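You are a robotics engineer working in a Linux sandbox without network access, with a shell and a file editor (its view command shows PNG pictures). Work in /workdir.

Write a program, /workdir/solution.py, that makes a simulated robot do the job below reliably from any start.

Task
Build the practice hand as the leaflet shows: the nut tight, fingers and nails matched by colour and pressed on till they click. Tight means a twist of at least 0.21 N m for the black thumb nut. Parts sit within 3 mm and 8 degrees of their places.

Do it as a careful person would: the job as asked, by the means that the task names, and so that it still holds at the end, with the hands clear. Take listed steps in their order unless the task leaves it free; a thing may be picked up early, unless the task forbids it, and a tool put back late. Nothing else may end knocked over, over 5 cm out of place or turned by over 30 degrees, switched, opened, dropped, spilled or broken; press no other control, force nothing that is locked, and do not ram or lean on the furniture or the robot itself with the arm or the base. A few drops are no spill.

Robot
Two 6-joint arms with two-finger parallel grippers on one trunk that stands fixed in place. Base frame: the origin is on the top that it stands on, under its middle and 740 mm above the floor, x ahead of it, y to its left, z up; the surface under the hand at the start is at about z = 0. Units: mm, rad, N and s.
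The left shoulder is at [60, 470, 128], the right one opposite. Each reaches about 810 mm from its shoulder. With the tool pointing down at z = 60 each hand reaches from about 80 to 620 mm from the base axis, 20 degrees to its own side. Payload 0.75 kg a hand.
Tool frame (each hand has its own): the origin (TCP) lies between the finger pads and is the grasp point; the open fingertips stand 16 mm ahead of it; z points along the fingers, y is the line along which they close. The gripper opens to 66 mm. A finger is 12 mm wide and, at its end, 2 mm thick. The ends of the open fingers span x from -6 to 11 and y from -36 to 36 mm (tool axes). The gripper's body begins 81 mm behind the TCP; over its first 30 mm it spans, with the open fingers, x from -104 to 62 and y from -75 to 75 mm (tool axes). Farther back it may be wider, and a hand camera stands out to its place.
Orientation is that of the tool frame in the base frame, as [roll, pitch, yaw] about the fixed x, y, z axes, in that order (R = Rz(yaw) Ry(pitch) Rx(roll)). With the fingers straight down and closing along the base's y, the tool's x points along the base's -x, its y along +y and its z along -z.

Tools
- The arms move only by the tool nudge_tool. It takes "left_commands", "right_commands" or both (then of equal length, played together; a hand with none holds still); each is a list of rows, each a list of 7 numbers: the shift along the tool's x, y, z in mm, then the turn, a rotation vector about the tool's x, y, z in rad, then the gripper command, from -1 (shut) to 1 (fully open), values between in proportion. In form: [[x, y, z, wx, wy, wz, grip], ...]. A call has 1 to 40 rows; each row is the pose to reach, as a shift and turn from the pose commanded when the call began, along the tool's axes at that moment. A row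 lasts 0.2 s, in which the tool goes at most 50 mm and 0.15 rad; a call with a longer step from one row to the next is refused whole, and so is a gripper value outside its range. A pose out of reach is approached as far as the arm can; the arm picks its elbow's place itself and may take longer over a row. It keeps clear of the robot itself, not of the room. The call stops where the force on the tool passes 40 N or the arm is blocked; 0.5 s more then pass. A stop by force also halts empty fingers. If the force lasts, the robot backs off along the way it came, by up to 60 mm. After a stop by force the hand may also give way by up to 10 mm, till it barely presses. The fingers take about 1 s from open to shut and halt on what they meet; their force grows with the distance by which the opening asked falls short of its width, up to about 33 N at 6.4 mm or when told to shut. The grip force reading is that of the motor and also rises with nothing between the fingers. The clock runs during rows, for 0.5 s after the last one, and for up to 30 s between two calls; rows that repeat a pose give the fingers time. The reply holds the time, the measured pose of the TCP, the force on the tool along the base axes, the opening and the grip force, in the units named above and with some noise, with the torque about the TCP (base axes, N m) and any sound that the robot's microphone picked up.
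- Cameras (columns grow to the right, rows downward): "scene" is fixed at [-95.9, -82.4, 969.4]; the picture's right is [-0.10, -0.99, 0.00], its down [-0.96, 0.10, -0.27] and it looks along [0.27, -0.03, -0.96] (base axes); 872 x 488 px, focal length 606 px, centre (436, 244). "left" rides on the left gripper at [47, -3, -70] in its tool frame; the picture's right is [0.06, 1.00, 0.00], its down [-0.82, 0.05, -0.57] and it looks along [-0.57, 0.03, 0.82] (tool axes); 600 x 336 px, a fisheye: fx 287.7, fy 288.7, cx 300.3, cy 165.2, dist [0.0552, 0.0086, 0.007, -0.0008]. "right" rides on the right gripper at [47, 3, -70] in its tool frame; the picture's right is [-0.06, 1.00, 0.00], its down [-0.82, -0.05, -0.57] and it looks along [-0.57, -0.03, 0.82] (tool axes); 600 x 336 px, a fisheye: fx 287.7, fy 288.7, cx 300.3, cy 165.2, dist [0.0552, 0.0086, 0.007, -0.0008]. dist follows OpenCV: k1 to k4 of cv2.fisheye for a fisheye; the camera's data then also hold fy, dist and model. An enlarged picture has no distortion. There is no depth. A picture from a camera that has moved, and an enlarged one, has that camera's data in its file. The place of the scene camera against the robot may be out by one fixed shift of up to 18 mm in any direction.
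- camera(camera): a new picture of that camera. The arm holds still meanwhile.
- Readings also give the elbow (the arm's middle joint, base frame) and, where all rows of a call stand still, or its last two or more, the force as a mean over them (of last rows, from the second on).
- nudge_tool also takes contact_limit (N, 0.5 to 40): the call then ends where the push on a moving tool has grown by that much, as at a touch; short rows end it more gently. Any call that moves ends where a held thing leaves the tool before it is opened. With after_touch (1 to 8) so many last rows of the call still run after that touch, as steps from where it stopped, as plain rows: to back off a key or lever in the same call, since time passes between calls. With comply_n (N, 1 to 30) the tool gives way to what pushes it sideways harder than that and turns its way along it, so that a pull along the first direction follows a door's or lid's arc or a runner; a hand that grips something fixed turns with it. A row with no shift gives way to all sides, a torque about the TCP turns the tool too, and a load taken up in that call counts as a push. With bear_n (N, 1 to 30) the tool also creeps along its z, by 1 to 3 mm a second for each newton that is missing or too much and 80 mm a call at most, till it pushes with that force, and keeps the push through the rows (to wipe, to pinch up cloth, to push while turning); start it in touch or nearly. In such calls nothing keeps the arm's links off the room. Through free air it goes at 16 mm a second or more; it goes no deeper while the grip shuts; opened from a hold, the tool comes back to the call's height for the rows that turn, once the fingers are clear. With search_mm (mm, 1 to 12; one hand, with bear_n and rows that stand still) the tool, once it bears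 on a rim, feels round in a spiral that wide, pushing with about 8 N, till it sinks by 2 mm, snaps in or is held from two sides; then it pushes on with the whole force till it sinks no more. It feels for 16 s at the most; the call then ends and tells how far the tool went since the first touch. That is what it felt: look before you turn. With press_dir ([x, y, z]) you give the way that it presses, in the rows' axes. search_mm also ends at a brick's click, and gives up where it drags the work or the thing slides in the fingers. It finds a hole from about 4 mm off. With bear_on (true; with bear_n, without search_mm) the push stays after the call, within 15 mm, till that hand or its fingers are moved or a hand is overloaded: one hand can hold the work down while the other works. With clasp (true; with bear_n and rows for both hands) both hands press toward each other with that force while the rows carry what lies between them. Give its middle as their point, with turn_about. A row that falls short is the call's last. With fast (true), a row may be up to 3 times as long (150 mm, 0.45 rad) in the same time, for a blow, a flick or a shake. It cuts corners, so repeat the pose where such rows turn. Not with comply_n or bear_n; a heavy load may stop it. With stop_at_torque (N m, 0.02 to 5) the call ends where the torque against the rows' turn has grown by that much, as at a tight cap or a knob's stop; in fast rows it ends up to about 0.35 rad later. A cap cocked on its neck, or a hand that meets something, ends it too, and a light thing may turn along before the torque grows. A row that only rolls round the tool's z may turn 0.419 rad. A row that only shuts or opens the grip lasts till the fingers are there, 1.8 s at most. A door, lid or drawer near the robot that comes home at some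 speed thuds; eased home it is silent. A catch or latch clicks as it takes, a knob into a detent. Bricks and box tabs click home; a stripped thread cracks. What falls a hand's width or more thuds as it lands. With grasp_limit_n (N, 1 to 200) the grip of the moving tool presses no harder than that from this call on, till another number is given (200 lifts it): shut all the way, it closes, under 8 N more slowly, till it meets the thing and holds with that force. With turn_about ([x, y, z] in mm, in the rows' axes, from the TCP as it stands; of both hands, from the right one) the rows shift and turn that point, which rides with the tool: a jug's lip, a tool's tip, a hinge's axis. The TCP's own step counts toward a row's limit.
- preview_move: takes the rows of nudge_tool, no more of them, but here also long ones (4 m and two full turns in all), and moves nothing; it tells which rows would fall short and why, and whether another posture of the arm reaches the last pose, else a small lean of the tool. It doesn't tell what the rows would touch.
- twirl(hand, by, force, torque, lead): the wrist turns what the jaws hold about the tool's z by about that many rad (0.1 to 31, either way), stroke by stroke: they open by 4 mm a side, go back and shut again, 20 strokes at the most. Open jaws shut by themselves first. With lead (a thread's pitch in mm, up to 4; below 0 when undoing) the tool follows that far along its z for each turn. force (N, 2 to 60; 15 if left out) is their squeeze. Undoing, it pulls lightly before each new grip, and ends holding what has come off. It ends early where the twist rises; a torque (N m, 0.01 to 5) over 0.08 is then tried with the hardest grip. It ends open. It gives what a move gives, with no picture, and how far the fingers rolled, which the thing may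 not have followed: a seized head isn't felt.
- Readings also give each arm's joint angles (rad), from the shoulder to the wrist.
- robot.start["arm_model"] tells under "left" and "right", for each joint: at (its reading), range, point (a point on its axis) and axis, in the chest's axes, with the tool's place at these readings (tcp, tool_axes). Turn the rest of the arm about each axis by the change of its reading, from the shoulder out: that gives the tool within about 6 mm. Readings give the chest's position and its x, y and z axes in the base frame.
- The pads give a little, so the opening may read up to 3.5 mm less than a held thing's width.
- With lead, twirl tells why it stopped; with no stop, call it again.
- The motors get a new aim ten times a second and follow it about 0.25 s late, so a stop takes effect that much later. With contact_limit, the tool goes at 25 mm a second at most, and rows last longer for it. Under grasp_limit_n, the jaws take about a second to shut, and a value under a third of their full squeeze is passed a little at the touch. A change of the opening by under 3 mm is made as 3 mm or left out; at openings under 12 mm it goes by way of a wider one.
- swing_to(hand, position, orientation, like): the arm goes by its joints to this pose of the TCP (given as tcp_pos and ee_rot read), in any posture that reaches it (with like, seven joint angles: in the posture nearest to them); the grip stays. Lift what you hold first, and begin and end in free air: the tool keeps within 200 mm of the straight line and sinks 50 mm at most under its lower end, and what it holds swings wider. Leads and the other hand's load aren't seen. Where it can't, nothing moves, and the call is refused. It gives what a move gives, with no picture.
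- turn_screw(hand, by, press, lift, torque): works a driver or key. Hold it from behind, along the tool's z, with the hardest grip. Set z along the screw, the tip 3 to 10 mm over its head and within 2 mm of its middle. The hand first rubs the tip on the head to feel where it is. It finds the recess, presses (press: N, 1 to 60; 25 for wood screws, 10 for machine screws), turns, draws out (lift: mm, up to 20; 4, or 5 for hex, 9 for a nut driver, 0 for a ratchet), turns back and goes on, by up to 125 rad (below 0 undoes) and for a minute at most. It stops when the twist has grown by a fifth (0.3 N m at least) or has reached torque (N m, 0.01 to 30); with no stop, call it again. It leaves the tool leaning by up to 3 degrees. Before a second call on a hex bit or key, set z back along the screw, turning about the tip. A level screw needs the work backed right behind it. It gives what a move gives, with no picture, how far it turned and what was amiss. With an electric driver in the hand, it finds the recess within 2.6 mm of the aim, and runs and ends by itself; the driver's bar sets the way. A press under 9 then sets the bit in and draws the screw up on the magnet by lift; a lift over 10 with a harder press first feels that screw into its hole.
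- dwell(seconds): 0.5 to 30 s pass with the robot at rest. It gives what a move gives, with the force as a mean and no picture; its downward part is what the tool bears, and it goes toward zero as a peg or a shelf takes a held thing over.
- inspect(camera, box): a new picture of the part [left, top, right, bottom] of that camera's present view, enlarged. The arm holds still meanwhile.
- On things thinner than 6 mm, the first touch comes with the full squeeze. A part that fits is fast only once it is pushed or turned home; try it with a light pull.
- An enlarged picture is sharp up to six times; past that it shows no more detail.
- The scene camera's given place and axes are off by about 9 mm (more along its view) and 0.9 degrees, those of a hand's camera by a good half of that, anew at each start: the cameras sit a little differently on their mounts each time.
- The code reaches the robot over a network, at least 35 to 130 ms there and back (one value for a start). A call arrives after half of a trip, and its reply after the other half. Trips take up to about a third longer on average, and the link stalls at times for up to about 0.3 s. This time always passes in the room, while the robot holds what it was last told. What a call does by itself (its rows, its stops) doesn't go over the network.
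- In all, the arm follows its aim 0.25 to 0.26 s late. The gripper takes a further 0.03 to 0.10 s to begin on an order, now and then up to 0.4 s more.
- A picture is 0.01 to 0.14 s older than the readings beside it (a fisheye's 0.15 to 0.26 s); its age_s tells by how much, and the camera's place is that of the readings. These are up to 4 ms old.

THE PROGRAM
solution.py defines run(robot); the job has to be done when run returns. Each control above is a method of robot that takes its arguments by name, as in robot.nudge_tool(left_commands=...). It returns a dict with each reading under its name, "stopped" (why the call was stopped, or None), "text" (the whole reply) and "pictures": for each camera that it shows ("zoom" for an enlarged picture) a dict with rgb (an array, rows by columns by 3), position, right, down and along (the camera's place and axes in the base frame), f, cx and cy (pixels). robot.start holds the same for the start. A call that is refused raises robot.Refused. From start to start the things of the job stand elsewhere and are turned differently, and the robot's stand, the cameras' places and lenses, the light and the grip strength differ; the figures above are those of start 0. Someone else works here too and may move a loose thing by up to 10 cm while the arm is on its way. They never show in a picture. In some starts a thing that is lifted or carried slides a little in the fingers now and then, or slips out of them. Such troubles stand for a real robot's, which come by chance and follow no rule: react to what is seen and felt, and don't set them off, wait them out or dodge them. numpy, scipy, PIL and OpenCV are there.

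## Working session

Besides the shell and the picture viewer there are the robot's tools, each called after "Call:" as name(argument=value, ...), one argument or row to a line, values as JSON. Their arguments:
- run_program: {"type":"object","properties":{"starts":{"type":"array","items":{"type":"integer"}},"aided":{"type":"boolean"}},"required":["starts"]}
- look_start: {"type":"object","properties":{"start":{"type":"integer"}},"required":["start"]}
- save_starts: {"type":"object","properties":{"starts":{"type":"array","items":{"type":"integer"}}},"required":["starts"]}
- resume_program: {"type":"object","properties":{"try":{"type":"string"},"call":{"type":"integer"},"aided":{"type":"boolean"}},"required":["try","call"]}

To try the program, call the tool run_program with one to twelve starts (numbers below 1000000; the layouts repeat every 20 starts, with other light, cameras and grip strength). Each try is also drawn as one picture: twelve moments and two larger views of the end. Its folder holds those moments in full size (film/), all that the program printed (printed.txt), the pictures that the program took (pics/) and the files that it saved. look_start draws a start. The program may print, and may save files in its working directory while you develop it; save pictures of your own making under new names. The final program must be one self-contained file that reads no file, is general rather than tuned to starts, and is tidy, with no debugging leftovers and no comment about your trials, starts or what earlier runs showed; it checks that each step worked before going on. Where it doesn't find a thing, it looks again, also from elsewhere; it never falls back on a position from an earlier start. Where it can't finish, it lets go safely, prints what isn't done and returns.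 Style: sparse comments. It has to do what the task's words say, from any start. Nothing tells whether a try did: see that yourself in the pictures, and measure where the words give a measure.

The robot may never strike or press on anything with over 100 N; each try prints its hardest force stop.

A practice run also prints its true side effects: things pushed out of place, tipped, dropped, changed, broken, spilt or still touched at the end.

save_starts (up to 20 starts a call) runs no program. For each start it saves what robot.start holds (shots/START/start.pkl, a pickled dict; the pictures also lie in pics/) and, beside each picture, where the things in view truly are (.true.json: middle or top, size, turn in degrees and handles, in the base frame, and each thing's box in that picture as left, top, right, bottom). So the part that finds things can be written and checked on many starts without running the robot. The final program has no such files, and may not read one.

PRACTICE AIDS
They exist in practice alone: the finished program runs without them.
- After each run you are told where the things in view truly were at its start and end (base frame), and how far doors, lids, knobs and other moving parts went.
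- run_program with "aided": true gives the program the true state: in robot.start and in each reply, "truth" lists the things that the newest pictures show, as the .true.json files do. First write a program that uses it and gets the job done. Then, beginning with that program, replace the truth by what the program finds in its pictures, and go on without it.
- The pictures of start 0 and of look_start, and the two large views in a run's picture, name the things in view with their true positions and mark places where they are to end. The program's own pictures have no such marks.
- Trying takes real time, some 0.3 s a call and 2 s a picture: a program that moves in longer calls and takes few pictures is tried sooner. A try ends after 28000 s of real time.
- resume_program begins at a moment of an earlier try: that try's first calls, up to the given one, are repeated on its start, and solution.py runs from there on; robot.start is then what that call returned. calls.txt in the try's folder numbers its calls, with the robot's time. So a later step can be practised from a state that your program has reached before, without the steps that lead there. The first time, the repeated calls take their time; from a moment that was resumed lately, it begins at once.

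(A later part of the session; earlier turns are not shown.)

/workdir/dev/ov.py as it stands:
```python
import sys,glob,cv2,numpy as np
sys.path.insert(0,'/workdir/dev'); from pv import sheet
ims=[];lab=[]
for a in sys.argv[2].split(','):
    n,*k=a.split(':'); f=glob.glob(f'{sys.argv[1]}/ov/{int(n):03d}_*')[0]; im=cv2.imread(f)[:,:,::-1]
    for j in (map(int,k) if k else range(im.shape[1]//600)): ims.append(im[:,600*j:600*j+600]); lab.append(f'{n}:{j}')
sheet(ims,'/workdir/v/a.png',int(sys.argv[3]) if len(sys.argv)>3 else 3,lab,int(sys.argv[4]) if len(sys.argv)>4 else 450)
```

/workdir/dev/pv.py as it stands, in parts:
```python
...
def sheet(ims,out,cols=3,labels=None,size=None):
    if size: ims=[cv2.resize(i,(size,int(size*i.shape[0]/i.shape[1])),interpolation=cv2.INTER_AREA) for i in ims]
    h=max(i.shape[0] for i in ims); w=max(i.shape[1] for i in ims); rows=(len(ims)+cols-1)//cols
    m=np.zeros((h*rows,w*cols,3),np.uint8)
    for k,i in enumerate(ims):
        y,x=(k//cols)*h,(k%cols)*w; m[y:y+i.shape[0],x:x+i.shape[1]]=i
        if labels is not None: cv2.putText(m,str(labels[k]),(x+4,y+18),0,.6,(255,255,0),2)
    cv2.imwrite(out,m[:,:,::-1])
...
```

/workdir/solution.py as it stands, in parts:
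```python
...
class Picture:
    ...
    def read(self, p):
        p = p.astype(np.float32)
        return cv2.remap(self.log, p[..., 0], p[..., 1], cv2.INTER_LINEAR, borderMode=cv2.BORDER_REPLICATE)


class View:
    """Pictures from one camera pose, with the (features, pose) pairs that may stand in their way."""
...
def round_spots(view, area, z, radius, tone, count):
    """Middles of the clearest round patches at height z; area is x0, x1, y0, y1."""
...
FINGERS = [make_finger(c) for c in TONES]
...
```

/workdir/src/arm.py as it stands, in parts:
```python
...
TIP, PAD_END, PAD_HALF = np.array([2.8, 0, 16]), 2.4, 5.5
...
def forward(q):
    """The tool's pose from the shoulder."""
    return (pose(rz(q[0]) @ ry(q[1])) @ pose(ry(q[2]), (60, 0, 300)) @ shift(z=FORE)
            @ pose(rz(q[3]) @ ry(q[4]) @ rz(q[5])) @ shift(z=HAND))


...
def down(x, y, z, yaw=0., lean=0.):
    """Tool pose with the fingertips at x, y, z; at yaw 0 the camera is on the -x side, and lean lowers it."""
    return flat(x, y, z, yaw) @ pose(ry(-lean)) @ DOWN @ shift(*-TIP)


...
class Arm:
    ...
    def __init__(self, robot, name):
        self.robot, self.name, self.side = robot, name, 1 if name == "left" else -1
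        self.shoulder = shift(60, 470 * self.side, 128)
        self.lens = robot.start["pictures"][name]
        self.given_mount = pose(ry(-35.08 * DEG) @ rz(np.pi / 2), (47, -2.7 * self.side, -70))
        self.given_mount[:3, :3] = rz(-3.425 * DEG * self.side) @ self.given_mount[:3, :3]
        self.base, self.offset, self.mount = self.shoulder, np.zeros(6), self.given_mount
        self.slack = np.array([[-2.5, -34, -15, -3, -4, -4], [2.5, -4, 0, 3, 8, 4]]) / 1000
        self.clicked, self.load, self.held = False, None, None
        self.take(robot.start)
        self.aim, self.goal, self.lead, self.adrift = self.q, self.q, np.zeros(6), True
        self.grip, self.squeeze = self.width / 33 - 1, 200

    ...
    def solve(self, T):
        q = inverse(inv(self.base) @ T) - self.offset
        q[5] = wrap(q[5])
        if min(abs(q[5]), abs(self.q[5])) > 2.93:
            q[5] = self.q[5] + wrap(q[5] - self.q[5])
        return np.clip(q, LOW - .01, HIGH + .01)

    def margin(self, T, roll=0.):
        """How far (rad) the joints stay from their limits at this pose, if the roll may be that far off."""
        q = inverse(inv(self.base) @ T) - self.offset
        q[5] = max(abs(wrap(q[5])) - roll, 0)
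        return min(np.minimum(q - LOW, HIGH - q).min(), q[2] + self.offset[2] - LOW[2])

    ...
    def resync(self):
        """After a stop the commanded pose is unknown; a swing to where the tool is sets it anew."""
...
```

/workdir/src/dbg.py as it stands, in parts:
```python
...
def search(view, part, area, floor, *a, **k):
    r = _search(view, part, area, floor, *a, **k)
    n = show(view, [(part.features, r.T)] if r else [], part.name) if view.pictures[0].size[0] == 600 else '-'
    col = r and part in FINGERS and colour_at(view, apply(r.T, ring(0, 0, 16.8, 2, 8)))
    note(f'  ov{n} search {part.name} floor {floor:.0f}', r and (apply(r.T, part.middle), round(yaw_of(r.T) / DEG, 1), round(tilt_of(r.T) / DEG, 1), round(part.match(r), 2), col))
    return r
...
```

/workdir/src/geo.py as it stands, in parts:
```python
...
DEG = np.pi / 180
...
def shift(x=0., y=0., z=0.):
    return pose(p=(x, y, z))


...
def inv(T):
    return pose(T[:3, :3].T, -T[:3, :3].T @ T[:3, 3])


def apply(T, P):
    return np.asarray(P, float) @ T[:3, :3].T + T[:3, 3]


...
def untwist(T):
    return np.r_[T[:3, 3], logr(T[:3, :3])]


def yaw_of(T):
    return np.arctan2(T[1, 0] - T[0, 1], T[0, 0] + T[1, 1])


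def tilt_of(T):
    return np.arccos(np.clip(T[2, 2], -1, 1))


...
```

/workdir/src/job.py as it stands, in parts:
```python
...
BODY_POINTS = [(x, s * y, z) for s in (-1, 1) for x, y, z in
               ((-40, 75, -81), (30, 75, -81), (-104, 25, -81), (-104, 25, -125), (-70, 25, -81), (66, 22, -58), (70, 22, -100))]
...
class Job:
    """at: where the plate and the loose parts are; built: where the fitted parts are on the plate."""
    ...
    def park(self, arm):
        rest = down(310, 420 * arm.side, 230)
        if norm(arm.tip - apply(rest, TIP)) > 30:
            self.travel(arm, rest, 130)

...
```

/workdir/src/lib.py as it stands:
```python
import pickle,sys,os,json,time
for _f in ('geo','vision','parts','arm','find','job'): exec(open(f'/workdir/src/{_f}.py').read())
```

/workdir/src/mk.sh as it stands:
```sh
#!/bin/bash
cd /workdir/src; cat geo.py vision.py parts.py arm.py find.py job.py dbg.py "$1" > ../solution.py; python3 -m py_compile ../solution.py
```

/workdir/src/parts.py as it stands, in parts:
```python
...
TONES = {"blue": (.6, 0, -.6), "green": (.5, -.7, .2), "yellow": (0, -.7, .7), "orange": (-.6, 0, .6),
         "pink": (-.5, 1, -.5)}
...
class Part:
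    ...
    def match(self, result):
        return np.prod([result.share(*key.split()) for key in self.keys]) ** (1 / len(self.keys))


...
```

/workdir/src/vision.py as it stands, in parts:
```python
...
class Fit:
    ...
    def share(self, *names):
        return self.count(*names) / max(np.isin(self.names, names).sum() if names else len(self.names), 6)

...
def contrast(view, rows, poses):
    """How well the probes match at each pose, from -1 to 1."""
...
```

```bash
cd /workdir/runs; grep -E "search|settle|plug|pressed|offset|picked|lower|tighten|  #|STOP|EXC|^==|nut " 048_start2/notes.txt | cut -c1-175 | awk '{ if ($1=="settle") print substr($0,1,50); else print }' | tail -n +8 | head -150
```

```text
  ov- search orange finger floor 8 (array([ 212.12, -211.51,   14.3 ]), -86.4, 0.2, 0.94, 'orange')
  ov- search pink finger floor 8 (array([ 263.33, -199.32,   15.25]), -86.4, 0.1, 1.0, 'pink')
  ov- search blue nail floor 22 (array([ 218.14, -303.92,   22.44]), -83.5, 9.8, 1.0, False)
  ov- search green nail floor 22 (array([ 373.92, -293.41,   23.15]), -81.8, 10.0, 0.99, False)
  ov- search yellow nail floor 22 (array([ 270.75, -300.57,   21.94]), -80.7, 19.2, 1.0, False)
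  ov- search orange nail floor 22 (array([ 322.32, -297.12,   22.06]), -82.9, 8.6, 1.0, False)
  ov- search pink nail floor 22 (array([ 166.04, -307.22,   22.58]), -84.3, 8.7, 1.0, False)
== pink_block call 36 cpu 11
  ov1 search pink block floor 13 (array([126.12, 194.  ,  17.81]), 86.3, 0.2, 0.91, False)
  settle True 2 [0.44 0.12] [-0.08  0.02 -0.03] [[
picked pink block width 45.0 tip in part [ 0.89 -0.04  8.53] tilt 24.8 camera x 0.91
  settle True 2 [ 0.82 -2.18] [0.01 0.17 0.53] [[-
  settle True 5 [0.51 1.97] [ 0.06 -0.02 -0.12] [[
  lower -1.1 [ 1.18 -5.79  4.38]
offset pink block [ 0.25  0.53  0.88 -0.2   0.01 -0.34] clicked False
== palm call 92 cpu 12
  ov10 search palm floor 13 (array([280.61, 182.2 ,  19.08]), 3.7, 0.3, 1.0, False)
  settle True 2 [0.65 0.51] [-0.3  -0.18 -0.02] [[
picked palm width 49.7 tip in part [ 9.99 -0.14  6.11] tilt 25.0 camera x 0.91
  settle True 5 [ 0.2  -1.79] [0.22 0.17 0.14] [[-
  settle True 2 [ 0.29 -1.18] [ 0.14 -0.01  0.08] 
  lower -1.2 [ 2.17 -7.08  6.09]
offset palm [ 0.09  0.6   0.75  0.05 -0.12  0.05] clicked False
== washer call 135 cpu 15
  ov19 search washer floor 12 (array([243.76,  95.64,  17.59]), 8.4, 0.0, 1.0, False)
  settle True 2 [0.26 0.8 ] [-0.26  0.22 -0.15] [[
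picked washer width 21.2 tip in part [ 1.06 -0.06  1.05] tilt 24.9 camera x 0.91
  settle True 1 [ 0.97 -0.93] [0.37 0.08 0.18] [[-
  settle True 4 [ 0.15 -0.9 ] [ 0.16  0.22 -0.02] 
  lower -1.1 [ 0.21 -1.81  5.02]
offset washer [-0.1   0.12  0.67 -0.03  0.02  0.08] clicked False
== thumb_nut call 171 cpu 17
  ov28 search thumb nut floor 13 (array([199.41,  90.75,  15.36]), 11.3, 7.5, 0.5, False)
  ov29 search thumb nut floor 8 None
  ov30 search thumb nut floor 0 None
  ov31 search thumb nut floor 18 None
  ov- search thumb nut floor 8 None
  ov32 search thumb nut floor 8 None
  ov33 search thumb nut floor 18 None
  ov34 search thumb nut floor 54 None
  ov35 search thumb nut floor 8 None
  ov36 search thumb nut floor 18 None
  ov37 search thumb nut floor 54 None
  ov38 search thumb nut floor 8 (array([199.39,  90.12,  15.86]), 11.9, 0.1, 0.83, False)
  ov39 search thumb nut floor 8 (array([199.59,  89.94,  15.99]), 12.2, 0.0, 0.79, False)
  ov40 thumb nut 0.90 d [-0.04  0.08 -1.59 -0.   -0.    0.14] edge 50/62 face 45/46 hole 26/26
  settle True 5 [ 0.89 -0.6 ] [-0.17 -0.18  0.09] 
  ov41 thumb nut 0.90 d [-0.93  0.42  1.12 -0.25 -0.17  3.23] edge 36/46 face 33/33 hole 26/26
picked thumb nut width 27.0 tip in part [ 1.7  -0.68  6.01] tilt 25.2 camera x -0.86
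  ov42 thumb nut 0.91 d [-0.    0.    0.04 -0.09  0.06  0.33] edge 38/45 face 31/33 hole 26/26
  settle True 1 [ 0.86 -1.04] [-0.07  0.12  0.2 ] 
  ov44 thumb nut 0.97 d [-0.01 -0.01 -0.03 -0.07 -0.01  0.09] edge 42/45 face 33/33 hole 26/26
  settle True 3 [ 0.47 -0.47] [-0.08  0.04  0.04] 
  lower -0.2 [ 0.78 -3.    5.41]
  ov47 thumb nut 0.98 d [-0.02 -0.05  0.72 -0.28 -0.04  0.38] edge 62/62 face 46/46 hole 23/26
offset thumb nut [-0.01 -0.09  0.72 -0.28 -0.04  0.38] clicked False
== screw call 225 cpu 21
  ov49 thumb nut 0.86 d [-0.7  -0.07  0.51 -0.03 -0.02  1.23] edge 57/75 face 43/46 hole 26/26
  settle True 5 [ 0.18 -0.63] [-0.09  0.14  0.09] 
  nut [70.01 -0.06  0.16] 28.8 [333.98 -34.52]
  ov50 thumb nut 0.87 d [ 0.25  0.01 -0.26 -0.09 -0.06  8.41] edge 56/75 face 46/46 hole 26/26
  nut [69.74 -0.05  0.17] 27.4 [333.74 -34.49]
  ov51 thumb nut 0.88 d [-0.21 -0.42 -1.23 -0.13 -0.01 -1.4 ] edge 58/75 face 46/46 hole 26/26
  nut [68.51 -0.05  0.17] 27.4 [333.96 -34.07]
  ov52 thumb nut 0.84 d [ 0.54  0.3  -0.88 -0.13 -0.08  9.03] edge 52/75 face 45/46 hole 26/26
  nut [67.63  0.04 -0.17] 28.8 [333.41 -34.34]
  ov53 thumb nut 0.88 d [-0.09  0.24 -1.44 -0.11 -0.1  -8.4 ] edge 58/75 face 46/46 hole 26/26
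  nut [66.19 -0.05  0.17] 27.4 [333.52 -34.57]
  ov54 thumb nut 0.84 d [-0.19  0.07 -0.96 -0.11 -0.03  1.22] edge 52/75 face 46/46 hole 26/26
  settle True 3 [ 0.51 -1.43] [-0.07 -0.03 -0.03] 
  nut [65.22 -0.05  0.17] 27.7 [333.7  -34.65]
  ov55 thumb nut 0.81 d [-0.13  0.08 -1.34 -0.07  0.03  6.14] edge 47/75 face 46/46 hole 26/26
  settle True 3 [ 0.61 -0.55] [ 0.14 -0.3  -0.07] 
  nut [63.88  0.04 -0.17] 28.8 [333.83 -34.73]
  ov56 thumb nut 0.78 d [ 0.13  0.06 -1.1  -0.07  0.04 -4.17] edge 48/75 face 46/46 hole 20/26
  nut [62.78 -0.05  0.17] 27.4 [333.71 -34.79]
STOP 299 nudge_tool stopped in row 30 (right hand): the torque grew by the amount asked; the commanded pose is now the measured on
  ov57 thumb nut 0.83 d [ 0.   -0.05 -0.55 -0.12 -0.06 15.28] edge 56/75 face 46/46 hole 20/26
  settle True 1 [ 0.39 -1.67] [ 0.04  0.23 -0.03] 
  nut [62.23  0.02 -0.17] 28.1 [333.71 -34.75]
tighten False friction 0.08 [ 0.08  0.04 -0.04 -0.09  0.12  0.19  0.21  0.28  0.24  0.25  0.29  0.28  0.23  0.24  0.21  0.2   0.16  0.24  0.27  0.33  0.29  0.29  0.33  0.31  0
  ov58 thumb nut 0.77 d [ 0.08  0.62  0.1  -0.06 -0.01 -6.89] edge 49/75 face 46/46 hole 18/26
  settle True 3 [0.39 2.29] [ 0.16 -0.18 -0.09] [[
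  nut [62.33  0.03 -0.17] 27.7 [333.8  -35.36]
STOP 341 nudge_tool stopped in row 4 (right hand): the torque grew by the amount asked; the commanded pose is now the measured one
  ov59 thumb nut 0.82 d [ -0.21  -0.43   0.02  -0.06  -0.06 -29.15] edge 56/75 face 45/46 hole 20/26
  settle True 6 [ 0.72 -1.09] [0.07 0.25 0.11] [[-
  nut [62.35 -0.07  0.14] 28.1 [333.95 -34.91]
tighten True friction 0.08 [ 0.11  0.09  0.02 -0.04 -0.03  0.19  0.32  0.32  0.32  0.37  0.36  0.28  0.33  0.34  0.29  0.37  0.36  0.34  0.3   0.31  0.35  0.28  0.32  0.36  0.
== blue_finger call 381 cpu 25
  ov60 search blue finger floor 9 (array([ 315.21, -195.14,   16.98]), -86.3, 0.1, 1.0, 'blue')
  settle True 2 [0.63 0.79] [ 0.02  0.19 -0.03] [[
picked blue finger width 18.4 tip in part [13.12 -0.07  7.3 ] tilt 0.6 camera x -1.0
  settle True 5 [0.79 1.32] [-0.17  0.02 -0.18] [[
  settle True 3 [ 0.59 -0.91] [ 0.03 -0.14  0.  ] 
plug True [-0.74 -0.25  1.98 -0.76  3.26  0.18]
offset blue finger [-0.57 -0.26  0.38 -0.61  3.25  0.42] clicked False
  settle True 2 [0.3 1.5] [ 0.25 -0.05 -0.24] [[-3
  # 445 nudge_tool heard: snap
pressed blue finger True place [284.43   9.73  43.06]
offset blue finger [-0.06 -0.75  1.69  0.68  1.85  0.68] clicked True
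== green_finger call 451 cpu 37
  ov78 search green finger floor 1 (array([ 134.59, -199.12,   16.74]), 15.5, 0.2, 1.0, 'green')
  settle True 1 [0.39 0.99] [0.33 0.18 0.15] [[-2,
picked green finger width 16.6 tip in part [11.86 -0.01  6.69] tilt 0.6 camera x -1.0
  settle True 1 [ 0.65 -0.54] [-0.24 -0.22 -0.1 ] 
  settle True 2 [ 0.28 -1.78] [-0.18 -0.04  0.16] 
plug True [-0.27  0.28  1.34  0.32  0.25 -0.07]
offset green finger [-0.25  0.1  -0.38  0.45  1.9  -0.44] clicked False
  settle True 2 [ 0.48 -0.08] [-0.01  0.1   0.14] 
  # 507 nudge_tool heard: snap
pressed green finger True place [226.55  -4.66  43.16]
offset green finger [-0.22  0.23  0.8  -0.28  1.01 -0.91] clicked True
== yellow_finger call 513 cpu 43
  ov95 search yellow finger floor 17 (array([ 212.04, -212.05,   14.55]), -86.2, 8.9, 0.88, 'orange')
  settle True 3 [0.52 0.1 ] [-0.19  0.07 -0.03] [[
picked yellow finger width 15.8 tip in part [11.61 -0.13  9.35] tilt 2.5 camera x -1.0
  settle True 1 [ 0.88 -0.97] [-0.09  0.23  0.08] 
  settle True 2 [ 0.13 -0.25] [-0.02  0.06 -0.25] 
  settle True 2 [0.46 0.15] [-0.08  0.07 -0.03] [[
plug True [-0.87 -0.1  -0.09 -0.38  3.6  -0.2 ]
offset yellow finger [-0.68 -0.08 -2.39  0.47  3.48 -0.07] clicked False
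  settle True 1 [0.45 0.05] [ 0.3  -0.23  0.1 ] [[
pressed yellow finger False place [220.94 -28.24  43.16]
offset yellow finger [-1.11  0.47 -1.66 -0.12  4.66 -1.76] clicked False
  settle True 2 [ 0.16 -0.58] [-0.18 -0.04  0.05] 
STOP 598 nudge_tool stopped in row 11 (right hand): the force on the tool passed its limit at 41 N (the readings are from after th
pressed yellow finger False place [220.71 -28.27  43.59]
offset yellow finger [-1.35  0.12 -2.66  0.42  3.89 -1.36] clicked False
  settle True 2 [0.62 0.01] [ 0.28  0.05 -0.09] [[
STOP 620 nudge_tool stopped in row 11 (right hand): the force on the tool passed its limit at 40 N (the readings are from after th
pressed yellow finger False place [220.67 -28.33  43.37]
offset yellow finger [-1.01  0.3  -2.2   0.34  4.43 -1.67] clicked False
  settle True 3 [ 0.37 -0.65] [ 0.02  0.15 -0.01] 
STOP 642 nudge_tool stopped in row 11 (right hand): the force on the tool passed its limit at 40 N (the readings are from after th
pressed yellow finger False place [220.95 -28.33  43.43]
EXC build Trouble('the yellow finger would not click home') call 645 tips [array([308.08, 421.71, 234.25]), array([221.36, -28.71,  87.17])]
== end call 645 cpu 67
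```

```bash
cd /workdir/runs; cat ../dev/pv.py | head -30; grep -l preview_move */calls.txt | head; cat ../dev/off.py | head -60; head -50 048_start2/calls.txt | cut -c1-150 | tail -18; ls 048_start2/pics | sed -n 1,60p | tr '\n' ' '
```

```text
import pickle,sys,numpy as np,cv2
def sheet(ims,out,cols=3,labels=None,size=None):
    if size: ims=[cv2.resize(i,(size,int(size*i.shape[0]/i.shape[1])),interpolation=cv2.INTER_AREA) for i in ims]
    h=max(i.shape[0] for i in ims); w=max(i.shape[1] for i in ims); rows=(len(ims)+cols-1)//cols
    m=np.zeros((h*rows,w*cols,3),np.uint8)
    for k,i in enumerate(ims):
        y,x=(k//cols)*h,(k%cols)*w; m[y:y+i.shape[0],x:x+i.shape[1]]=i
        if labels is not None: cv2.putText(m,str(labels[k]),(x+4,y+18),0,.6,(255,255,0),2)
    cv2.imwrite(out,m[:,:,::-1])
if __name__=='__main__':
    P=pickle.load(open(sys.argv[1],'rb')); idx=eval(sys.argv[2])
    sheet([P[i]['rgb'] for i in idx],'/workdir/v/a.png',int(sys.argv[3]),list(idx),int(sys.argv[4]) if len(sys.argv)>4 else None)
003_start9/calls.txt
import pickle,glob,json,sys
exec(open('/workdir/src/lib.py').read())
np.set_printoptions(precision=2, suppress=True, linewidth=200)
ALL=[PLATE,BLOCK,PALM,WASHER,NUT]+FINGERS+NAILS; BY={p.name:p for p in ALL}
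def u6(T): return untwist(T)/np.repeat([1,DEG],3)
def looks(run, st):
    """Hand-camera views of a run, in order."""
    L=pickle.load(open(f'/workdir/runs/{run}/log.pkl','rb')); S=pickle.load(open(f'/workdir/runs/{st}','rb'))
    files=sorted(f for f in glob.glob(f'/workdir/runs/{run}/pics/*.png') if not f.split('/')[-1].startswith('000'))
    key=lambda p:(p['f'],p['cx'],p['cy'],tuple(p['position'])); files={key(json.load(open(f[:-3]+'json'))):f for f in files}
    out=[]; prev=None; width={'left':66,'right':66}
    for i,(n,k,r) in enumerate(L):
        if isinstance(r,dict):
            for s in width: width[s]=r.get(s+'_width',width[s])
        if n=='inspect' and k['camera']!='scene':
            p=dict(r['pictures']['zoom']); p['rgb']=cv2.imread(files[key(p)])[:,:,::-1]; A=S['arms'][k['camera']]
            if prev!=i-1 or out[-1]['side']!=k['camera']:
                q=inverse(inv(A['shoulder'])@camera_pose(p)@inv(A['given_mount'])); tool=A['base']@forward(q+A['offset'])
                out.append(dict(call=i,pics=[],tool=tool,cam=tool@A['mount'],width=width[k['camera']],side=k['camera']))
            out[-1]['pics'].append(p); prev=i
    for o in out: o['view']=View([Picture(p) for p in o['pics']],o['cam'],[(jaws(o['width'],None),o['tool'])])
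    return out,S
def resid(view,feats,T):
    """Mean outward offset (mm) of the found edges, by feature name."""
    S=sample_edges(view,feats,T,.4); m,st,gr,seen=find_edges(view,S,T,.5)
    e=-((apply(T,S[:,:3])-view.cam[:3,3])*m).sum(1); ok=seen&(st>.06); names=np.array([f.name for f in feats])[S[:,11].astype(int)]
    return {str(n):round(float(np.median(e[ok&(names==n)])),2) for n in dict.fromkeys(names) if (ok&(names==n)).sum()>4}
33 77.4 s inspect
34 77.4 s inspect
35 77.5 s inspect
36 77.6 s inspect
37 84.9 s nudge_tool
38 93.5 s nudge_tool
39 94.8 s nudge_tool
40 94.9 s inspect
41 103.6 s nudge_tool
42 106.0 s nudge_tool
43 106.0 s inspect
44 108.8 s nudge_tool
45 111.3 s nudge_tool
46 112.7 s nudge_tool
47 113.6 s nudge_tool
48 115.0 s nudge_tool
49 116.5 s nudge_tool
50 116.6 s inspect
000_left.json 000_left.png 000_right.json 000_right.png 000_scene.json 000_scene.png 006_zoom.json 006_zoom.png 007_zoom.json 007_zoom.png 011_zoom.json 011_zoom.png 013_zoom.json 013_zoom.png 014_zoom.json 014_zoom.png 017_zoom.json 017_zoom.png 021_zoom.json 021_zoom.png 024_zoom.json 024_zoom.png 030_zoom.json 030_zoom.png 031_zoom.json 031_zoom.png 033_zoom.json 033_zoom.png 036_zoom.json 036_zoom.png 039_zoom.json 039_zoom.png 043_zoom.json 043_zoom.png 044_zoom.json 044_zoom.png 045_zoom.json 045_zoom.png 046_zoom.json 046_zoom.png 052_zoom.json 052_zoom.png 056_zoom.json 056_zoom.png 064_zoom.json 064_zoom.png 069_zoom.json 069_zoom.png 070_zoom.json 070_zoom.png 071_zoom.json 071_zoom.png 074_zoom.json 074_zoom.png 075_zoom.json 075_zoom.png 076_zoom.json 076_zoom.png 112_zoom.json 112_zoom.png 
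```

```bash
cd /workdir/runs; python3 /workdir/dev/ov.py 048_start2 28:0,29:0,38:0,39:0,57:0,58:0 3 400
```

```text
(no output)
```

View /workdir/v/a.png

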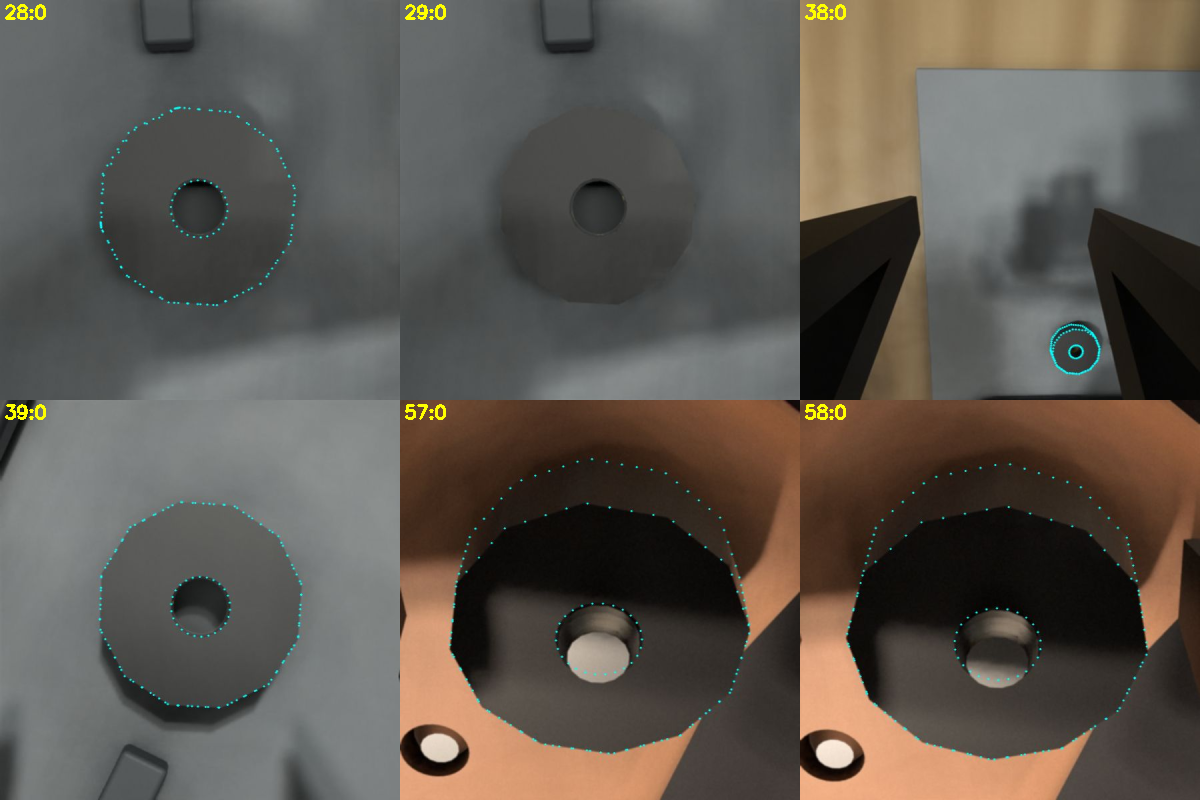

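```bash
cd /workdir/runs; cat ../src/lib.py; grep -B1 -A12 -i "preview" 003_start9/printed.txt | cut -c1-400 | head -40; grep -n -A3 "preview" 003_start9/solution.py | head -20
cat >> /workdir/dev/off.py <<'E'
def surveys(run):
    """Scene views of a run: lists of consecutive scene pictures."""
    L=pickle.load(open(f'/workdir/runs/{run}/log.pkl','rb')); S=pickle.load(open(f'/workdir/runs/{run}/st_end.pkl','rb'))
    files=sorted(f for f in glob.glob(f'/workdir/runs/{run}/pics/*.png') if not f.split('/')[-1].startswith('000'))
    key=lambda p:(p['f'],p['cx'],p['cy'],tuple(p['position'])); F={}
    for f in files: F.setdefault(key(json.load(open(f[:-3]+'json'))),[]).append(f)
    out=[]; prev=None
    for i,(n,k,r) in enumerate(L):
        if n=='inspect' and k['camera']=='scene':
            p=dict(r['pictures']['zoom']); p['file']=F[key(p)].pop(0); p['rgb']=cv2.imread(p['file'])[:,:,::-1]
            if prev!=i-1: out.append([])
            out[-1].append(p); prev=i
    return [(View([Picture(p) for p in ps],S['scene_cam']),ps) for ps in out if len(ps)==4]
E
cd /workdir/dev; cat > s1.py <<'E'
exec(open('off.py').read())
for run in ('048_start2','048_start5','048_start7'):
    view,ps=surveys(run)[0]; print([p['file'][-12:] for p in ps], ps[0]['rgb'].shape)
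    part=FINGERS[2]
    for pt,r,tone in part.marks:
        print([tuple(s[:2].astype(int)) for s in round_spots(view,(-20,440,-450,420),8+pt[2],r,tone,14)])
E
python3 s1.py
```

```text
import pickle,sys,os,json,time
for _f in ('geo','vision','parts','arm','find','job'): exec(open(f'/workdir/src/{_f}.py').read())
11:    print(robot.preview_move(left_commands=rows))
12-    t=time.time();r=robot.nudge_tool(left_commands=rows); show(r); print(time.time()-t); print(r['text'])
13-    r=robot.dwell(seconds=1); show(r)
14-    for ax in (0,1,2):
['043_zoom.png', '044_zoom.png', '045_zoom.png', '046_zoom.png'] (488, 872, 3)
[(np.int64(390), np.int64(-180)), (np.int64(218), np.int64(183)), (np.int64(223), np.int64(207)), (np.int64(106), np.int64(-207)), (np.int64(273), np.int64(-311)), (np.int64(263), np.int64(-293)), (np.int64(273), np.int64(-296)), (np.int64(210), np.int64(-181)), (np.int64(366), np.int64(-287)), (np.int64(315), np.int64(-290)), (np.int64(325), np.int64(-290)), (np.int64(264), np.int64(-311)), (np.int64(220), np.int64(159)), (np.int64(376), np.int64(-285))]
[(np.int64(107), np.int64(-209)), (np.int64(315), np.int64(-175)), (np.int64(392), np.int64(-181)), (np.int64(167), np.int64(-63)), (np.int64(158), np.int64(-23)), (np.int64(158), np.int64(-192)), (np.int64(213), np.int64(-238)), (np.int64(316), np.int64(-212)), (np.int64(175), np.int64(14)), (np.int64(249), np.int64(-58)), (np.int64(196), np.int64(-93)), (np.int64(246), np.int64(-18)), (np.int64(244), np.int64(96)), (np.int64(337), np.int64(179))]
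['043_zoom.png', '044_zoom.png', '045_zoom.png', '046_zoom.png'] (488, 872, 3)
[(np.int64(61), np.int64(-215)), (np.int64(324), np.int64(-175)), (np.int64(212), np.int64(215)), (np.int64(416), np.int64(38)), (np.int64(205), np.int64(192)), (np.int64(388), np.int64(-173)), (np.int64(424), np.int64(46)), (np.int64(394), np.int64(-164)), (np.int64(221), np.int64(-307)), (np.int64(168), np.int64(-172)), (np.int64(211), np.int64(-288)), (np.int64(222), np.int64(-289)), (np.int64(322), np.int64(-310)), (np.int64(316), np.int64(-292))]
[(np.int64(80), np.int64(253)), (np.int64(69), np.int64(100)), (np.int64(61), np.int64(-217)), (np.int64(323), np.int64(175)), (np.int64(285), np.int64(176)), (np.int64(101), np.int64(221)), (np.int64(78), np.int64(-165)), (np.int64(130), np.int64(-10)), (np.int64(224), np.int64(102)), (np.int64(166), np.int64(-229)), (np.int64(150), np.int64(26)), (np.int64(271), np.int64(-212)), (np.int64(218), np.int64(-12)), (np.int64(219), np.int64(-52))]
['043_zoom.png', '044_zoom.png', '045_zoom.png', '046_zoom.png'] (488, 872, 3)
[(np.int64(93), np.int64(-240)), (np.int64(331), np.int64(-174)), (np.int64(330), np.int64(202)), (np.int64(327), np.int64(179)), (np.int64(433), np.int64(89)), (np.int64(414), np.int64(-124)), (np.int64(420), np.int64(-115)), (np.int64(228), np.int64(-305)), (np.int64(218), np.int64(-287)), (np.int64(228), np.int64(-291)), (np.int64(174), np.int64(-171)), (np.int64(327), np.int64(226)), (np.int64(217), np.int64(-303)), (np.int64(217), np.int64(-299))]
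[(np.int64(94), np.int64(-242)), (np.int64(113), np.int64(-190)), (np.int64(280), np.int64(-175)), (np.int64(173), np.int64(-228)), (np.int64(136), np.int64(-9)), (np.int64(259), np.int64(201)), (np.int64(222), np.int64(195)), (np.int64(156), np.int64(27)), (np.int64(329), np.int64(-237)), (np.int64(225), np.int64(-212)), (np.int64(224), np.int64(-51)), (np.int64(277), np.int64(-212)), (np.int64(331), np.int64(178)), (np.int64(97), np.int64(238))]
```

```bash
cd /workdir/dev; cat > s1.py <<'E'
exec(open('off.py').read())
import pv
ims=[]
for run in ('048_start2','048_start5','048_start7'):
    view,ps=surveys(run)[0]; ims.append(ps[2]['rgb'][:, 300:])
    part=FINGERS[2]
    sp=round_spots(view,(300,440,-250,-150),8+16.8,4,TONES['yellow'],1)[0]
    r=search(view,part,(sp[0]-20,sp[0]+20,sp[1]-20,sp[1]+20),8)
    print(sp, r and (apply(r.T,part.middle),yaw_of(r.T)/DEG,tilt_of(r.T)/DEG,part.match(r),contrast(view,part.probes,r.T[None]), r.share('dot'), r.share('slot'), r.share('edge')))
pv.sheet(ims,'/workdir/v/a.png',3,size=500)
E
python3 s1.py; grep "yellow finger" ../runs/048_start5/notes.txt;  head -c 1500 ../runs/003_start9/printed.txt; grep -rn "preview" ../runs/003_start9/calls.txt
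```

```text
[ 390.  -180.    24.8] (array([ 391.1 , -214.65,   11.88]), np.float64(-91.2202870565742), np.float64(0.12288426976423883), np.float64(0.816496580927726), array([0.89]), np.float64(0.6666666666666666), np.float64(1.0), np.float64(0.796875))
[ 324.  -175.    24.8] (array([ 323.8 , -208.68,   14.91]), np.float64(-90.98206572423939), np.float64(0.09709933546077404), np.float64(0.9789450103725609), array([0.93]), np.float64(0.9583333333333334), np.float64(1.0), np.float64(0.9923076923076923))
[ 331.  -174.    24.8] (array([ 330.3 , -207.39,   15.72]), np.float64(-90.98520505183225), np.float64(0.1225762105783776), np.float64(0.8660254037844386), array([0.94]), np.float64(0.75), np.float64(1.0), np.float64(1.0))
  ov- search yellow finger floor 8 (array([ 323.94, -208.86,   14.5 ]), -91.0, 0.1, 1.0, 'yellow')
/workdir/runs/003_start9 True 2
t: 1.3
left_tcp_pos: [395.7, 469.6, 204.5]
left_ee_rot: [-3.142, -0.009, 3.141]
left_force: [0.3, -0.3, 0.5]
left_mean force: [-0.25, 0.03, 0.29]
left_torque: [-0.04, 0.16, 0.0]
left_width: 65.9
left_grasp_force: 0.1
left_joint angles: [0.002, -0.068, 0.0, 1.73, 0.0, 1.491, 0.0]
left_elbow: [99.1, 470.0, 431.1]
right_tcp_pos: [293.1, -355.2, 310.6]
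right_ee_rot: [-3.14, -0.006, -3.14]
right_force: [0.6, 2.0, 1.7]
right_mean force: [0.87, 0.86, 1.41]
right_torque: [-0.12, -0.01, -0.03]
right_width: 65.9
right_grasp_force: 0.1
right_joint angles: [0.457, -0.29, 0.0, 1.597, 0.002, 1.84, 0.454]
right_elbow: [34.0, -483.2, 433.0]
left joints allow a turn about the tool's z of: [2.967, -2.967]
chest position: [-0.2, 0.2, 128.1]
chest axes: [[1.0, 0.0, 0.0], [0.0, 1.0, 0.0], [0.0, 0.0, 1.0]]
dict_keys(['stopped', 'text', 't', 'left_tcp_pos', 'left_ee_rot', 'left_force', 'left_mean force', 'left_torque', 'left_width', 'left_grasp_force', 'left_joint angles', 'left_elbow', 'right_tcp_pos', 'right_ee_rot', 'right_force', 'right_mean force', 'right_torque', 'right_width', 'right_grasp_force', 'right_joint angles', 'right_elbow', "left joints allow a turn about the tool's z of", 'chest position', 'chest axes', 'pictures']) 1.0620551109313965
1.3 [395.7, 469.6, 204.5] [-3.142, -0.009, 3.141] [0.3, -0.3, 0.5] None []
{'stopped': None, 'text': 'every row is in reach', 'every row is in reach': '', 'pictures': {}}
4.4 [251.1, -26.2, 178.1] [3.121, -0.002, 3.14]2:2 1.4 s preview_move
```

View /workdir/v/a.png

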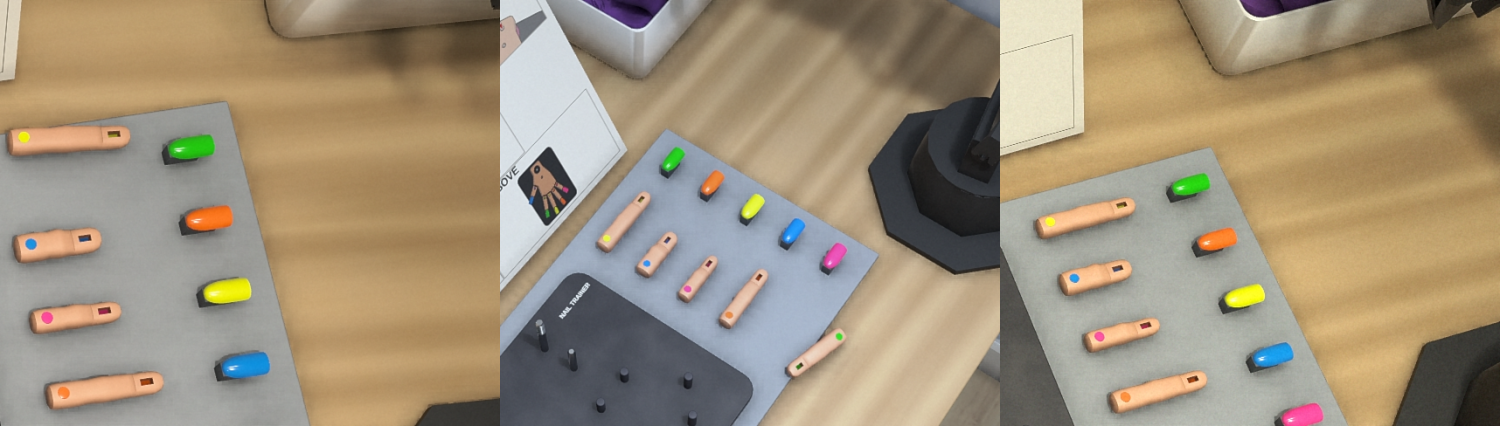

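```bash
cd /workdir/src; sed -i 's/self.grip, self.squeeze = self.width \/ 33 - 1, 200/self.grip, self.squeeze = 1., 200/' arm.py; cat > t_pv.py <<'E'


def test(robot):
    job = Job(robot); rng = np.random.default_rng(1); out = []
    for arm in job.arms:
        arm.resync(); job.park(arm)
    for k in range(700):
        arm = job.arms[k % 2]
        x, y = rng.uniform(20, 220), rng.uniform(-30, 420) * arm.side
        T = down(x, y, rng.uniform(8, 60), rng.uniform(-np.pi, np.pi), rng.choice([0, -25, -25, 12, 24, -12]) * DEG)
        if arm.margin(T) < .03: continue
        q = arm.solve(T); back = inv(forward(arm.aim))
        hi = arm.solve(shift(z=90) @ T)
        path = list(np.linspace(arm.aim, hi, 9)[1:]) + [q]
        rows = [[*untwist(back @ forward(p)).tolist(), 1.] for p in path]
        t = robot.r.preview_move(**{arm.name + '_commands': rows})['text']
        out.append((arm.name, T, q, t))
    pickle.dump(out, open('pv.pkl', 'wb'))
    for o in [o for o in out if 'every row' not in o[3]][:4]: print(o[3])
    print(len(out), sum('every row' not in o[3] for o in out))
E
./mk.sh t_pv.py
```

```text
(no output)
```

Call:
run_program(
  starts=[5],
)

```text
start 5: the program ran to its end; ended at 86 s after 664 calls; force stops 0; side effects: none; picture: runs/049_start5/film.png
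truly, at the start (base frame, mm): black trainer plate middle [232.0, -40.0, 44.0], turned -90.0 degrees; pink wrist block middle [99.0, 229.0, 18.0], turned 35.0 degrees; practice palm middle [278.0, 180.0, 19.0], turned -90.0 degrees; wrist washer middle [235.0, 95.0, 17.0], turned -90.0 degrees; black thumb nut middle [85.0, 91.0, 10.0], turned 29.0 degrees; practice thumb middle [287.0, -197.0, 16.0], turned 58.0 degrees; index finger middle [88.0, -199.0, 14.0], turned -171.0 degrees; middle finger middle [340.0, -210.0, 16.0], turned 8.0 degrees; ring finger middle [183.0, -207.0, 16.0], turned -8.0 degrees; little finger middle [235.0, -198.0, 16.0], turned -24.0 degrees; blue false nail middle [184.0, -302.0, 22.0], turned 58.0 degrees; green false nail middle [338.0, -302.0, 22.0], turned 24.0 degrees; yellow false nail middle [235.0, -301.0, 22.0], turned 8.0 degrees; orange false nail middle [287.0, -301.0, 22.0], turned -8.0 degrees; pink false nail middle [132.0, -302.0, 22.0], turned -24.0 degrees; teal face towel middle [375.0, 419.0, 22.0], its own corners [[468.0, 491.0, 5.0], [379.0, 390.0, 3.0], [439.0, 387.0, 14.0], [277.0, 532.0, 3.0]], 24% lying open
truly, at the end (base frame, mm): black trainer plate middle [232.0, -40.0, 44.0], turned -90.0 degrees; pink wrist block middle [99.0, 229.0, 18.0], turned 35.0 degrees; practice palm middle [278.0, 180.0, 19.0], turned -90.0 degrees; wrist washer middle [235.0, 95.0, 17.0], turned -90.0 degrees; black thumb nut middle [85.0, 91.0, 10.0], turned 29.0 degrees; practice thumb middle [287.0, -197.0, 16.0], turned 58.0 degrees; index finger middle [88.0, -199.0, 14.0], turned -171.0 degrees; middle finger middle [340.0, -210.0, 16.0], turned 8.0 degrees; ring finger middle [183.0, -207.0, 16.0], turned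 -8.0 degrees; little finger middle [235.0, -198.0, 16.0], turned -24.0 degrees; blue false nail middle [184.0, -302.0, 22.0], turned 58.0 degrees; green false nail middle [338.0, -302.0, 22.0], turned 24.0 degrees; yellow false nail middle [235.0, -301.0, 22.0], turned 8.0 degrees; orange false nail middle [287.0, -301.0, 22.0], turned -8.0 degrees; pink false nail middle [132.0, -302.0, 22.0], turned -24.0 degrees; teal face towel middle [375.0, 419.0, 22.0], its own corners [[468.0, 491.0, 5.0], [379.0, 390.0, 3.0], [439.0, 387.0, 14.0], [277.0, 532.0, 3.0]], 24% lying open
right hand would fall short: row 9 (row 9: the arm would meet the robot's body; short by 57.0 mm and 0.0 rad; no clear posture reaches the last pose from here)
left hand would fall short: row 9 (row 9: the arm would meet the robot's body; short by 18.0 mm and 0.0 rad; no clear posture reaches the last pose from here; it does with the tool turned by [-0.052, 0.227, 0.105] rad about the base axes)
right hand would fall short: row 9 (row 9: the arm would meet the robot's body; short by 25.0 mm and 0.0 rad; no clear posture reaches the last pose from here; it does with the tool turned by [-0.489, -0.175, 0.0] rad about the base axes)
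left hand would fall short: row 7, 8, 9 (row 7: joint 6 at its end (1 is at the shoulder); short by 16.0 mm and 1.1 rad; no clear posture reaches the last pose from here)
660 263
```

```bash
cd /workdir/dev; cat > s2.py <<'E'
exec(open('off.py').read())
import collections
O=pickle.load(open('../runs/049_start5/pv.pkl','rb'))
print(collections.Counter(re.sub(r'[-\d.]+','#',o[3])[:110].replace('left','').replace('right','') for o in O).most_common(12))
ok=[o for o in O if 'every row' in o[3]]; bad=[o for o in O if 'body' in o[3]]
# distance from tool axis segment to base axis / pole
def feats(o):
    side=1 if o[0]=='left' else -1; T=o[1]
    B=apply(T,BODY_POINTS); tip=apply(T,TIP); wr=apply(T,(0,0,-200)); mid=apply(T,(0,0,-100))
    d=lambda P:np.hypot(P[...,0]-60,P[...,1]-470*side); p=lambda P:np.hypot(P[...,0],P[...,1])
    return [d(B).min(),d(tip),d(mid),d(wr),p(B).min(),p(tip),p(mid),p(wr),o[2][2]]
A=np.array([feats(o) for o in ok]); B=np.array([feats(o) for o in bad])
print(len(A),len(B)); print('ok min',A.min(0), A[:,8].max()); print(np.sort(A[:,0])[:20]); print(np.sort(A[:,4])[:20])
B1=B[B[:,0]<B[:,4]]; B2=B[B[:,0]>=B[:,4]]
print('bad base',len(B1)); print(B1[np.argsort(-B1[:,0])][:14]); print('bad pole',len(B2)); print(B2[np.argsort(-B2[:,4])][:10])
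E
python3 s2.py
```

```text
[('every row is in reach', 397), (" hand would fall short: row # (row #: the arm would meet the robot's body; short by # mm and # rad; no cl", 57), (" hand would fall short: row # (row #: the arm would meet the robot's body; short by # mm and # rad; no cle", 46), (' hand would fall short: row #, #, # (row #: joint # at its end (# is at the shoulder); short by # mm and ', 34), (' hand would fall short: row #, #, # (row #: joint # at its end (# is at the shoulder); short by # mm and #', 27), (' hand would fall short: row #, # (row #: joint # at its end (# is at the shoulder); short by # mm and # r', 25), (" hand would fall short: row #, # (row #: the arm would meet the robot's body; short by # mm and # rad; no", 18), (" hand would fall short: row #, # (row #: the arm would meet the robot's body; short by # mm and # rad; no ", 17), (' hand would fall short: row #, # (row #: joint # at its end (# is at the shoulder); short by # mm and # ra', 14), (' hand would fall short: row #, #, #, # (row #: joint # at its end (# is at the shoulder); short by # mm an', 14), (' hand would fall short: row #, #, #, # (row #: joint # at its end (# is at the shoulder); short by # mm a', 9), (" hand would fall short: row # (row #: the arm would meet the robot's body; short by # mm and # rad; anothe", 1)]
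397 140
ok min [ 39.6  139.31 121.8  104.74   4.54  75.03  67.68  30.88   0.75] 2.816412359308477
[ 39.6   68.33  69.38  71.11  74.53  75.25  82.55  83.05  83.68  87.26  93.42  93.53  96.27  96.34  96.38  96.62  97.94  97.96  98.37 100.  ]
[ 4.54  7.45 11.23 20.43 22.15 24.68 26.16 26.74 26.82 28.25 28.52 31.55 32.76 33.09 34.72 35.31 35.47 35.67 36.13 36.13]
bad base 90
[[105.25 138.85 177.32 213.01 278.01 354.15 352.68 357.06   2.52]
 [102.16 135.13 171.27 205.86 283.28 358.1  361.03 368.83   2.57]
 [ 98.19 132.24 174.16 211.71 196.7  354.81 304.46 263.54   2.51]
 [ 97.87 150.21 168.52 184.14 310.88 432.58 410.27 393.38   2.61]
 [ 95.83 181.37 171.57 172.49 297.19 358.23 402.32 442.59   2.7 ]
 [ 91.68 122.25 172.06 213.51 205.99 363.96 313.74 272.96   2.55]
 [ 90.62 162.25 160.58 162.35 334.85 467.96 441.11 420.32   2.71]
 [ 89.05 113.63 165.15 207.4  284.23 393.27 360.58 337.32   2.56]
 [ 89.01 116.38 167.5  209.56 250.8  370.98 333.75 306.34   2.57]
 [ 88.52 122.06 160.77 196.95 210.15 366.33 317.17 277.51   2.59]
 [ 88.41 142.39 170.23 200.94 363.25 421.4  454.2  485.74   2.6 ]
 [ 87.84 180.91 160.83 146.79 363.45 417.4  436.92 452.56   2.75]
 [ 87.29 161.79 161.41 161.41 386.21 456.47 459.21 459.21   2.68]
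 [ 84.06 163.67 164.77 164.77 327.7  436.43 433.79 433.79   2.62]]
bad pole 50
[[388.69 477.89 470.08 465.    68.11  26.92   3.82  21.35   1.52]
 [415.38 470.3  497.09 521.82  55.72  49.45  24.16  54.98   1.19]
 [394.68 446.02 470.84 490.2   50.12  50.37  32.72  30.44   1.35]
 [356.05 427.27 441.91 458.65  48.44  50.35  40.45  65.46   1.57]
 [424.25 473.11 504.1  531.89  45.07  40.95  30.3   65.28   1.14]
 [432.24 466.29 505.88 539.84  44.35  53.74  38.97  66.04   1.04]
 [366.24 428.61 467.   502.88  42.11  48.97   8.05  37.52   1.34]
 [400.66 480.3  481.11 481.11  40.77  28.3   31.1   31.1    1.44]
 [358.67 434.71 432.88 435.2   40.5   58.93  41.02  59.33   1.7 ]
 [384.7  447.27 486.02 522.16  37.95  64.2   40.09  52.77   1.21]]
```

```bash
cd /workdir/dev; cat > s3.py <<'E'
import pickle,sys,numpy as np
L=pickle.load(open('../runs/048_start2/log.pkl','rb'))
for a,b in ((306,334),(352,380)):
    print(' '.join(f"{o['right_joint angles'][6]:.2f}/{o['right_torque'][2]:.2f}/{o['right_width']:.1f}/{o['right_grasp_force']:.0f}" for n,k,o in L[a:b] if n=='nudge_tool'))
O=pickle.load(open('../runs/049_start5/pv.pkl','rb'))
print(sorted(round(o[2][5],1) for o in O if 'joint 6' in o[3] and o[0]=='left')[::4]); print(sorted(round(o[2][5],1) for o in O if 'every' in o[3] and o[0]=='left')[::9])
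E
python3 s3.py; grep -h tighten ../runs/0[2-4]*/notes.txt | cut -c1-200 | tail -5
```

```text
-2.63/-0.02/28.1/30 -2.63/0.08/28.1/30 -2.60/0.04/27.7/30 -2.57/-0.04/27.4/30 -2.54/-0.09/27.0/31 -2.52/0.12/27.0/30 -2.51/0.19/27.0/30 -2.48/0.21/27.0/30 -2.46/0.28/26.6/30 -2.44/0.24/26.6/30 -2.40/0.25/26.6/30 -2.39/0.29/26.6/30 -2.37/0.28/26.6/30 -2.33/0.23/27.0/30 -2.31/0.24/27.0/30 -2.28/0.21/27.4/30 -2.26/0.20/27.4/30 -2.23/0.16/27.7/30 -2.21/0.24/28.1/30 -2.18/0.27/28.1/30 -2.16/0.33/28.1/30 -2.13/0.29/28.4/30 -2.11/0.29/28.4/30 -2.09/0.33/28.4/30 -2.06/0.31/28.4/30 -2.04/0.36/28.8/31 -2.04/0.05/28.4/30 -2.03/-0.04/42.5/0
-2.53/0.06/42.8/0 -2.53/0.01/28.1/30 -2.52/0.11/28.1/30 -2.50/0.09/27.7/30 -2.46/0.02/27.4/31 -2.44/-0.04/27.4/30 -2.42/-0.03/27.0/30 -2.40/0.19/27.0/30 -2.38/0.32/26.6/30 -2.37/0.32/26.6/30 -2.34/0.32/26.6/30 -2.31/0.37/27.0/30 -2.29/0.36/27.0/30 -2.26/0.28/27.4/30 -2.24/0.33/27.4/30 -2.22/0.34/27.7/30 -2.18/0.29/28.1/30 -2.16/0.37/28.1/30 -2.14/0.36/28.1/30 -2.11/0.34/28.4/30 -2.09/0.30/28.4/30 -2.06/0.31/28.4/30 -2.04/0.35/28.4/30 -2.01/0.28/28.8/30 -1.99/0.32/28.8/30 -1.96/0.36/28.8/30 -1.94/0.31/28.8/30 -1.94/0.05/28.8/30
[np.float64(1.3), np.float64(1.5), np.float64(1.6), np.float64(1.8), np.float64(1.9), np.float64(2.3), np.float64(2.4), np.float64(2.5), np.float64(2.6), np.float64(2.7), np.float64(2.7), np.float64(2.8), np.float64(2.8), np.float64(3.0)]
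[np.float64(-3.0), np.float64(-2.8), np.float64(-2.5), np.float64(-2.3), np.float64(-2.0), np.float64(-1.7), np.float64(-1.6), np.float64(-1.4), np.float64(-1.2), np.float64(-1.1), np.float64(-0.7), np.float64(-0.5), np.float64(-0.4), np.float64(-0.2), np.float64(0.0), np.float64(0.2), np.float64(0.5), np.float64(0.6), np.float64(0.8), np.float64(0.9), np.float64(1.1), np.float64(1.3), np.float64(1.5), np.float64(2.0)]
tighten False friction 0.08 [ 0.08  0.04 -0.04 -0.09  0.12  0.19  0.21  0.28  0.24  0.25  0.29  0.28  0.23  0.24  0.21  0.2   0.16  0.24  0.27  0.33  0.29  0.29  0.33  0.31  0.36  0.05]
tighten True friction 0.08 [ 0.11  0.09  0.02 -0.04 -0.03  0.19  0.32  0.32  0.32  0.37  0.36  0.28  0.33  0.34  0.29  0.37  0.36  0.34  0.3   0.31  0.35  0.28  0.32  0.36  0.31  0.05]
```

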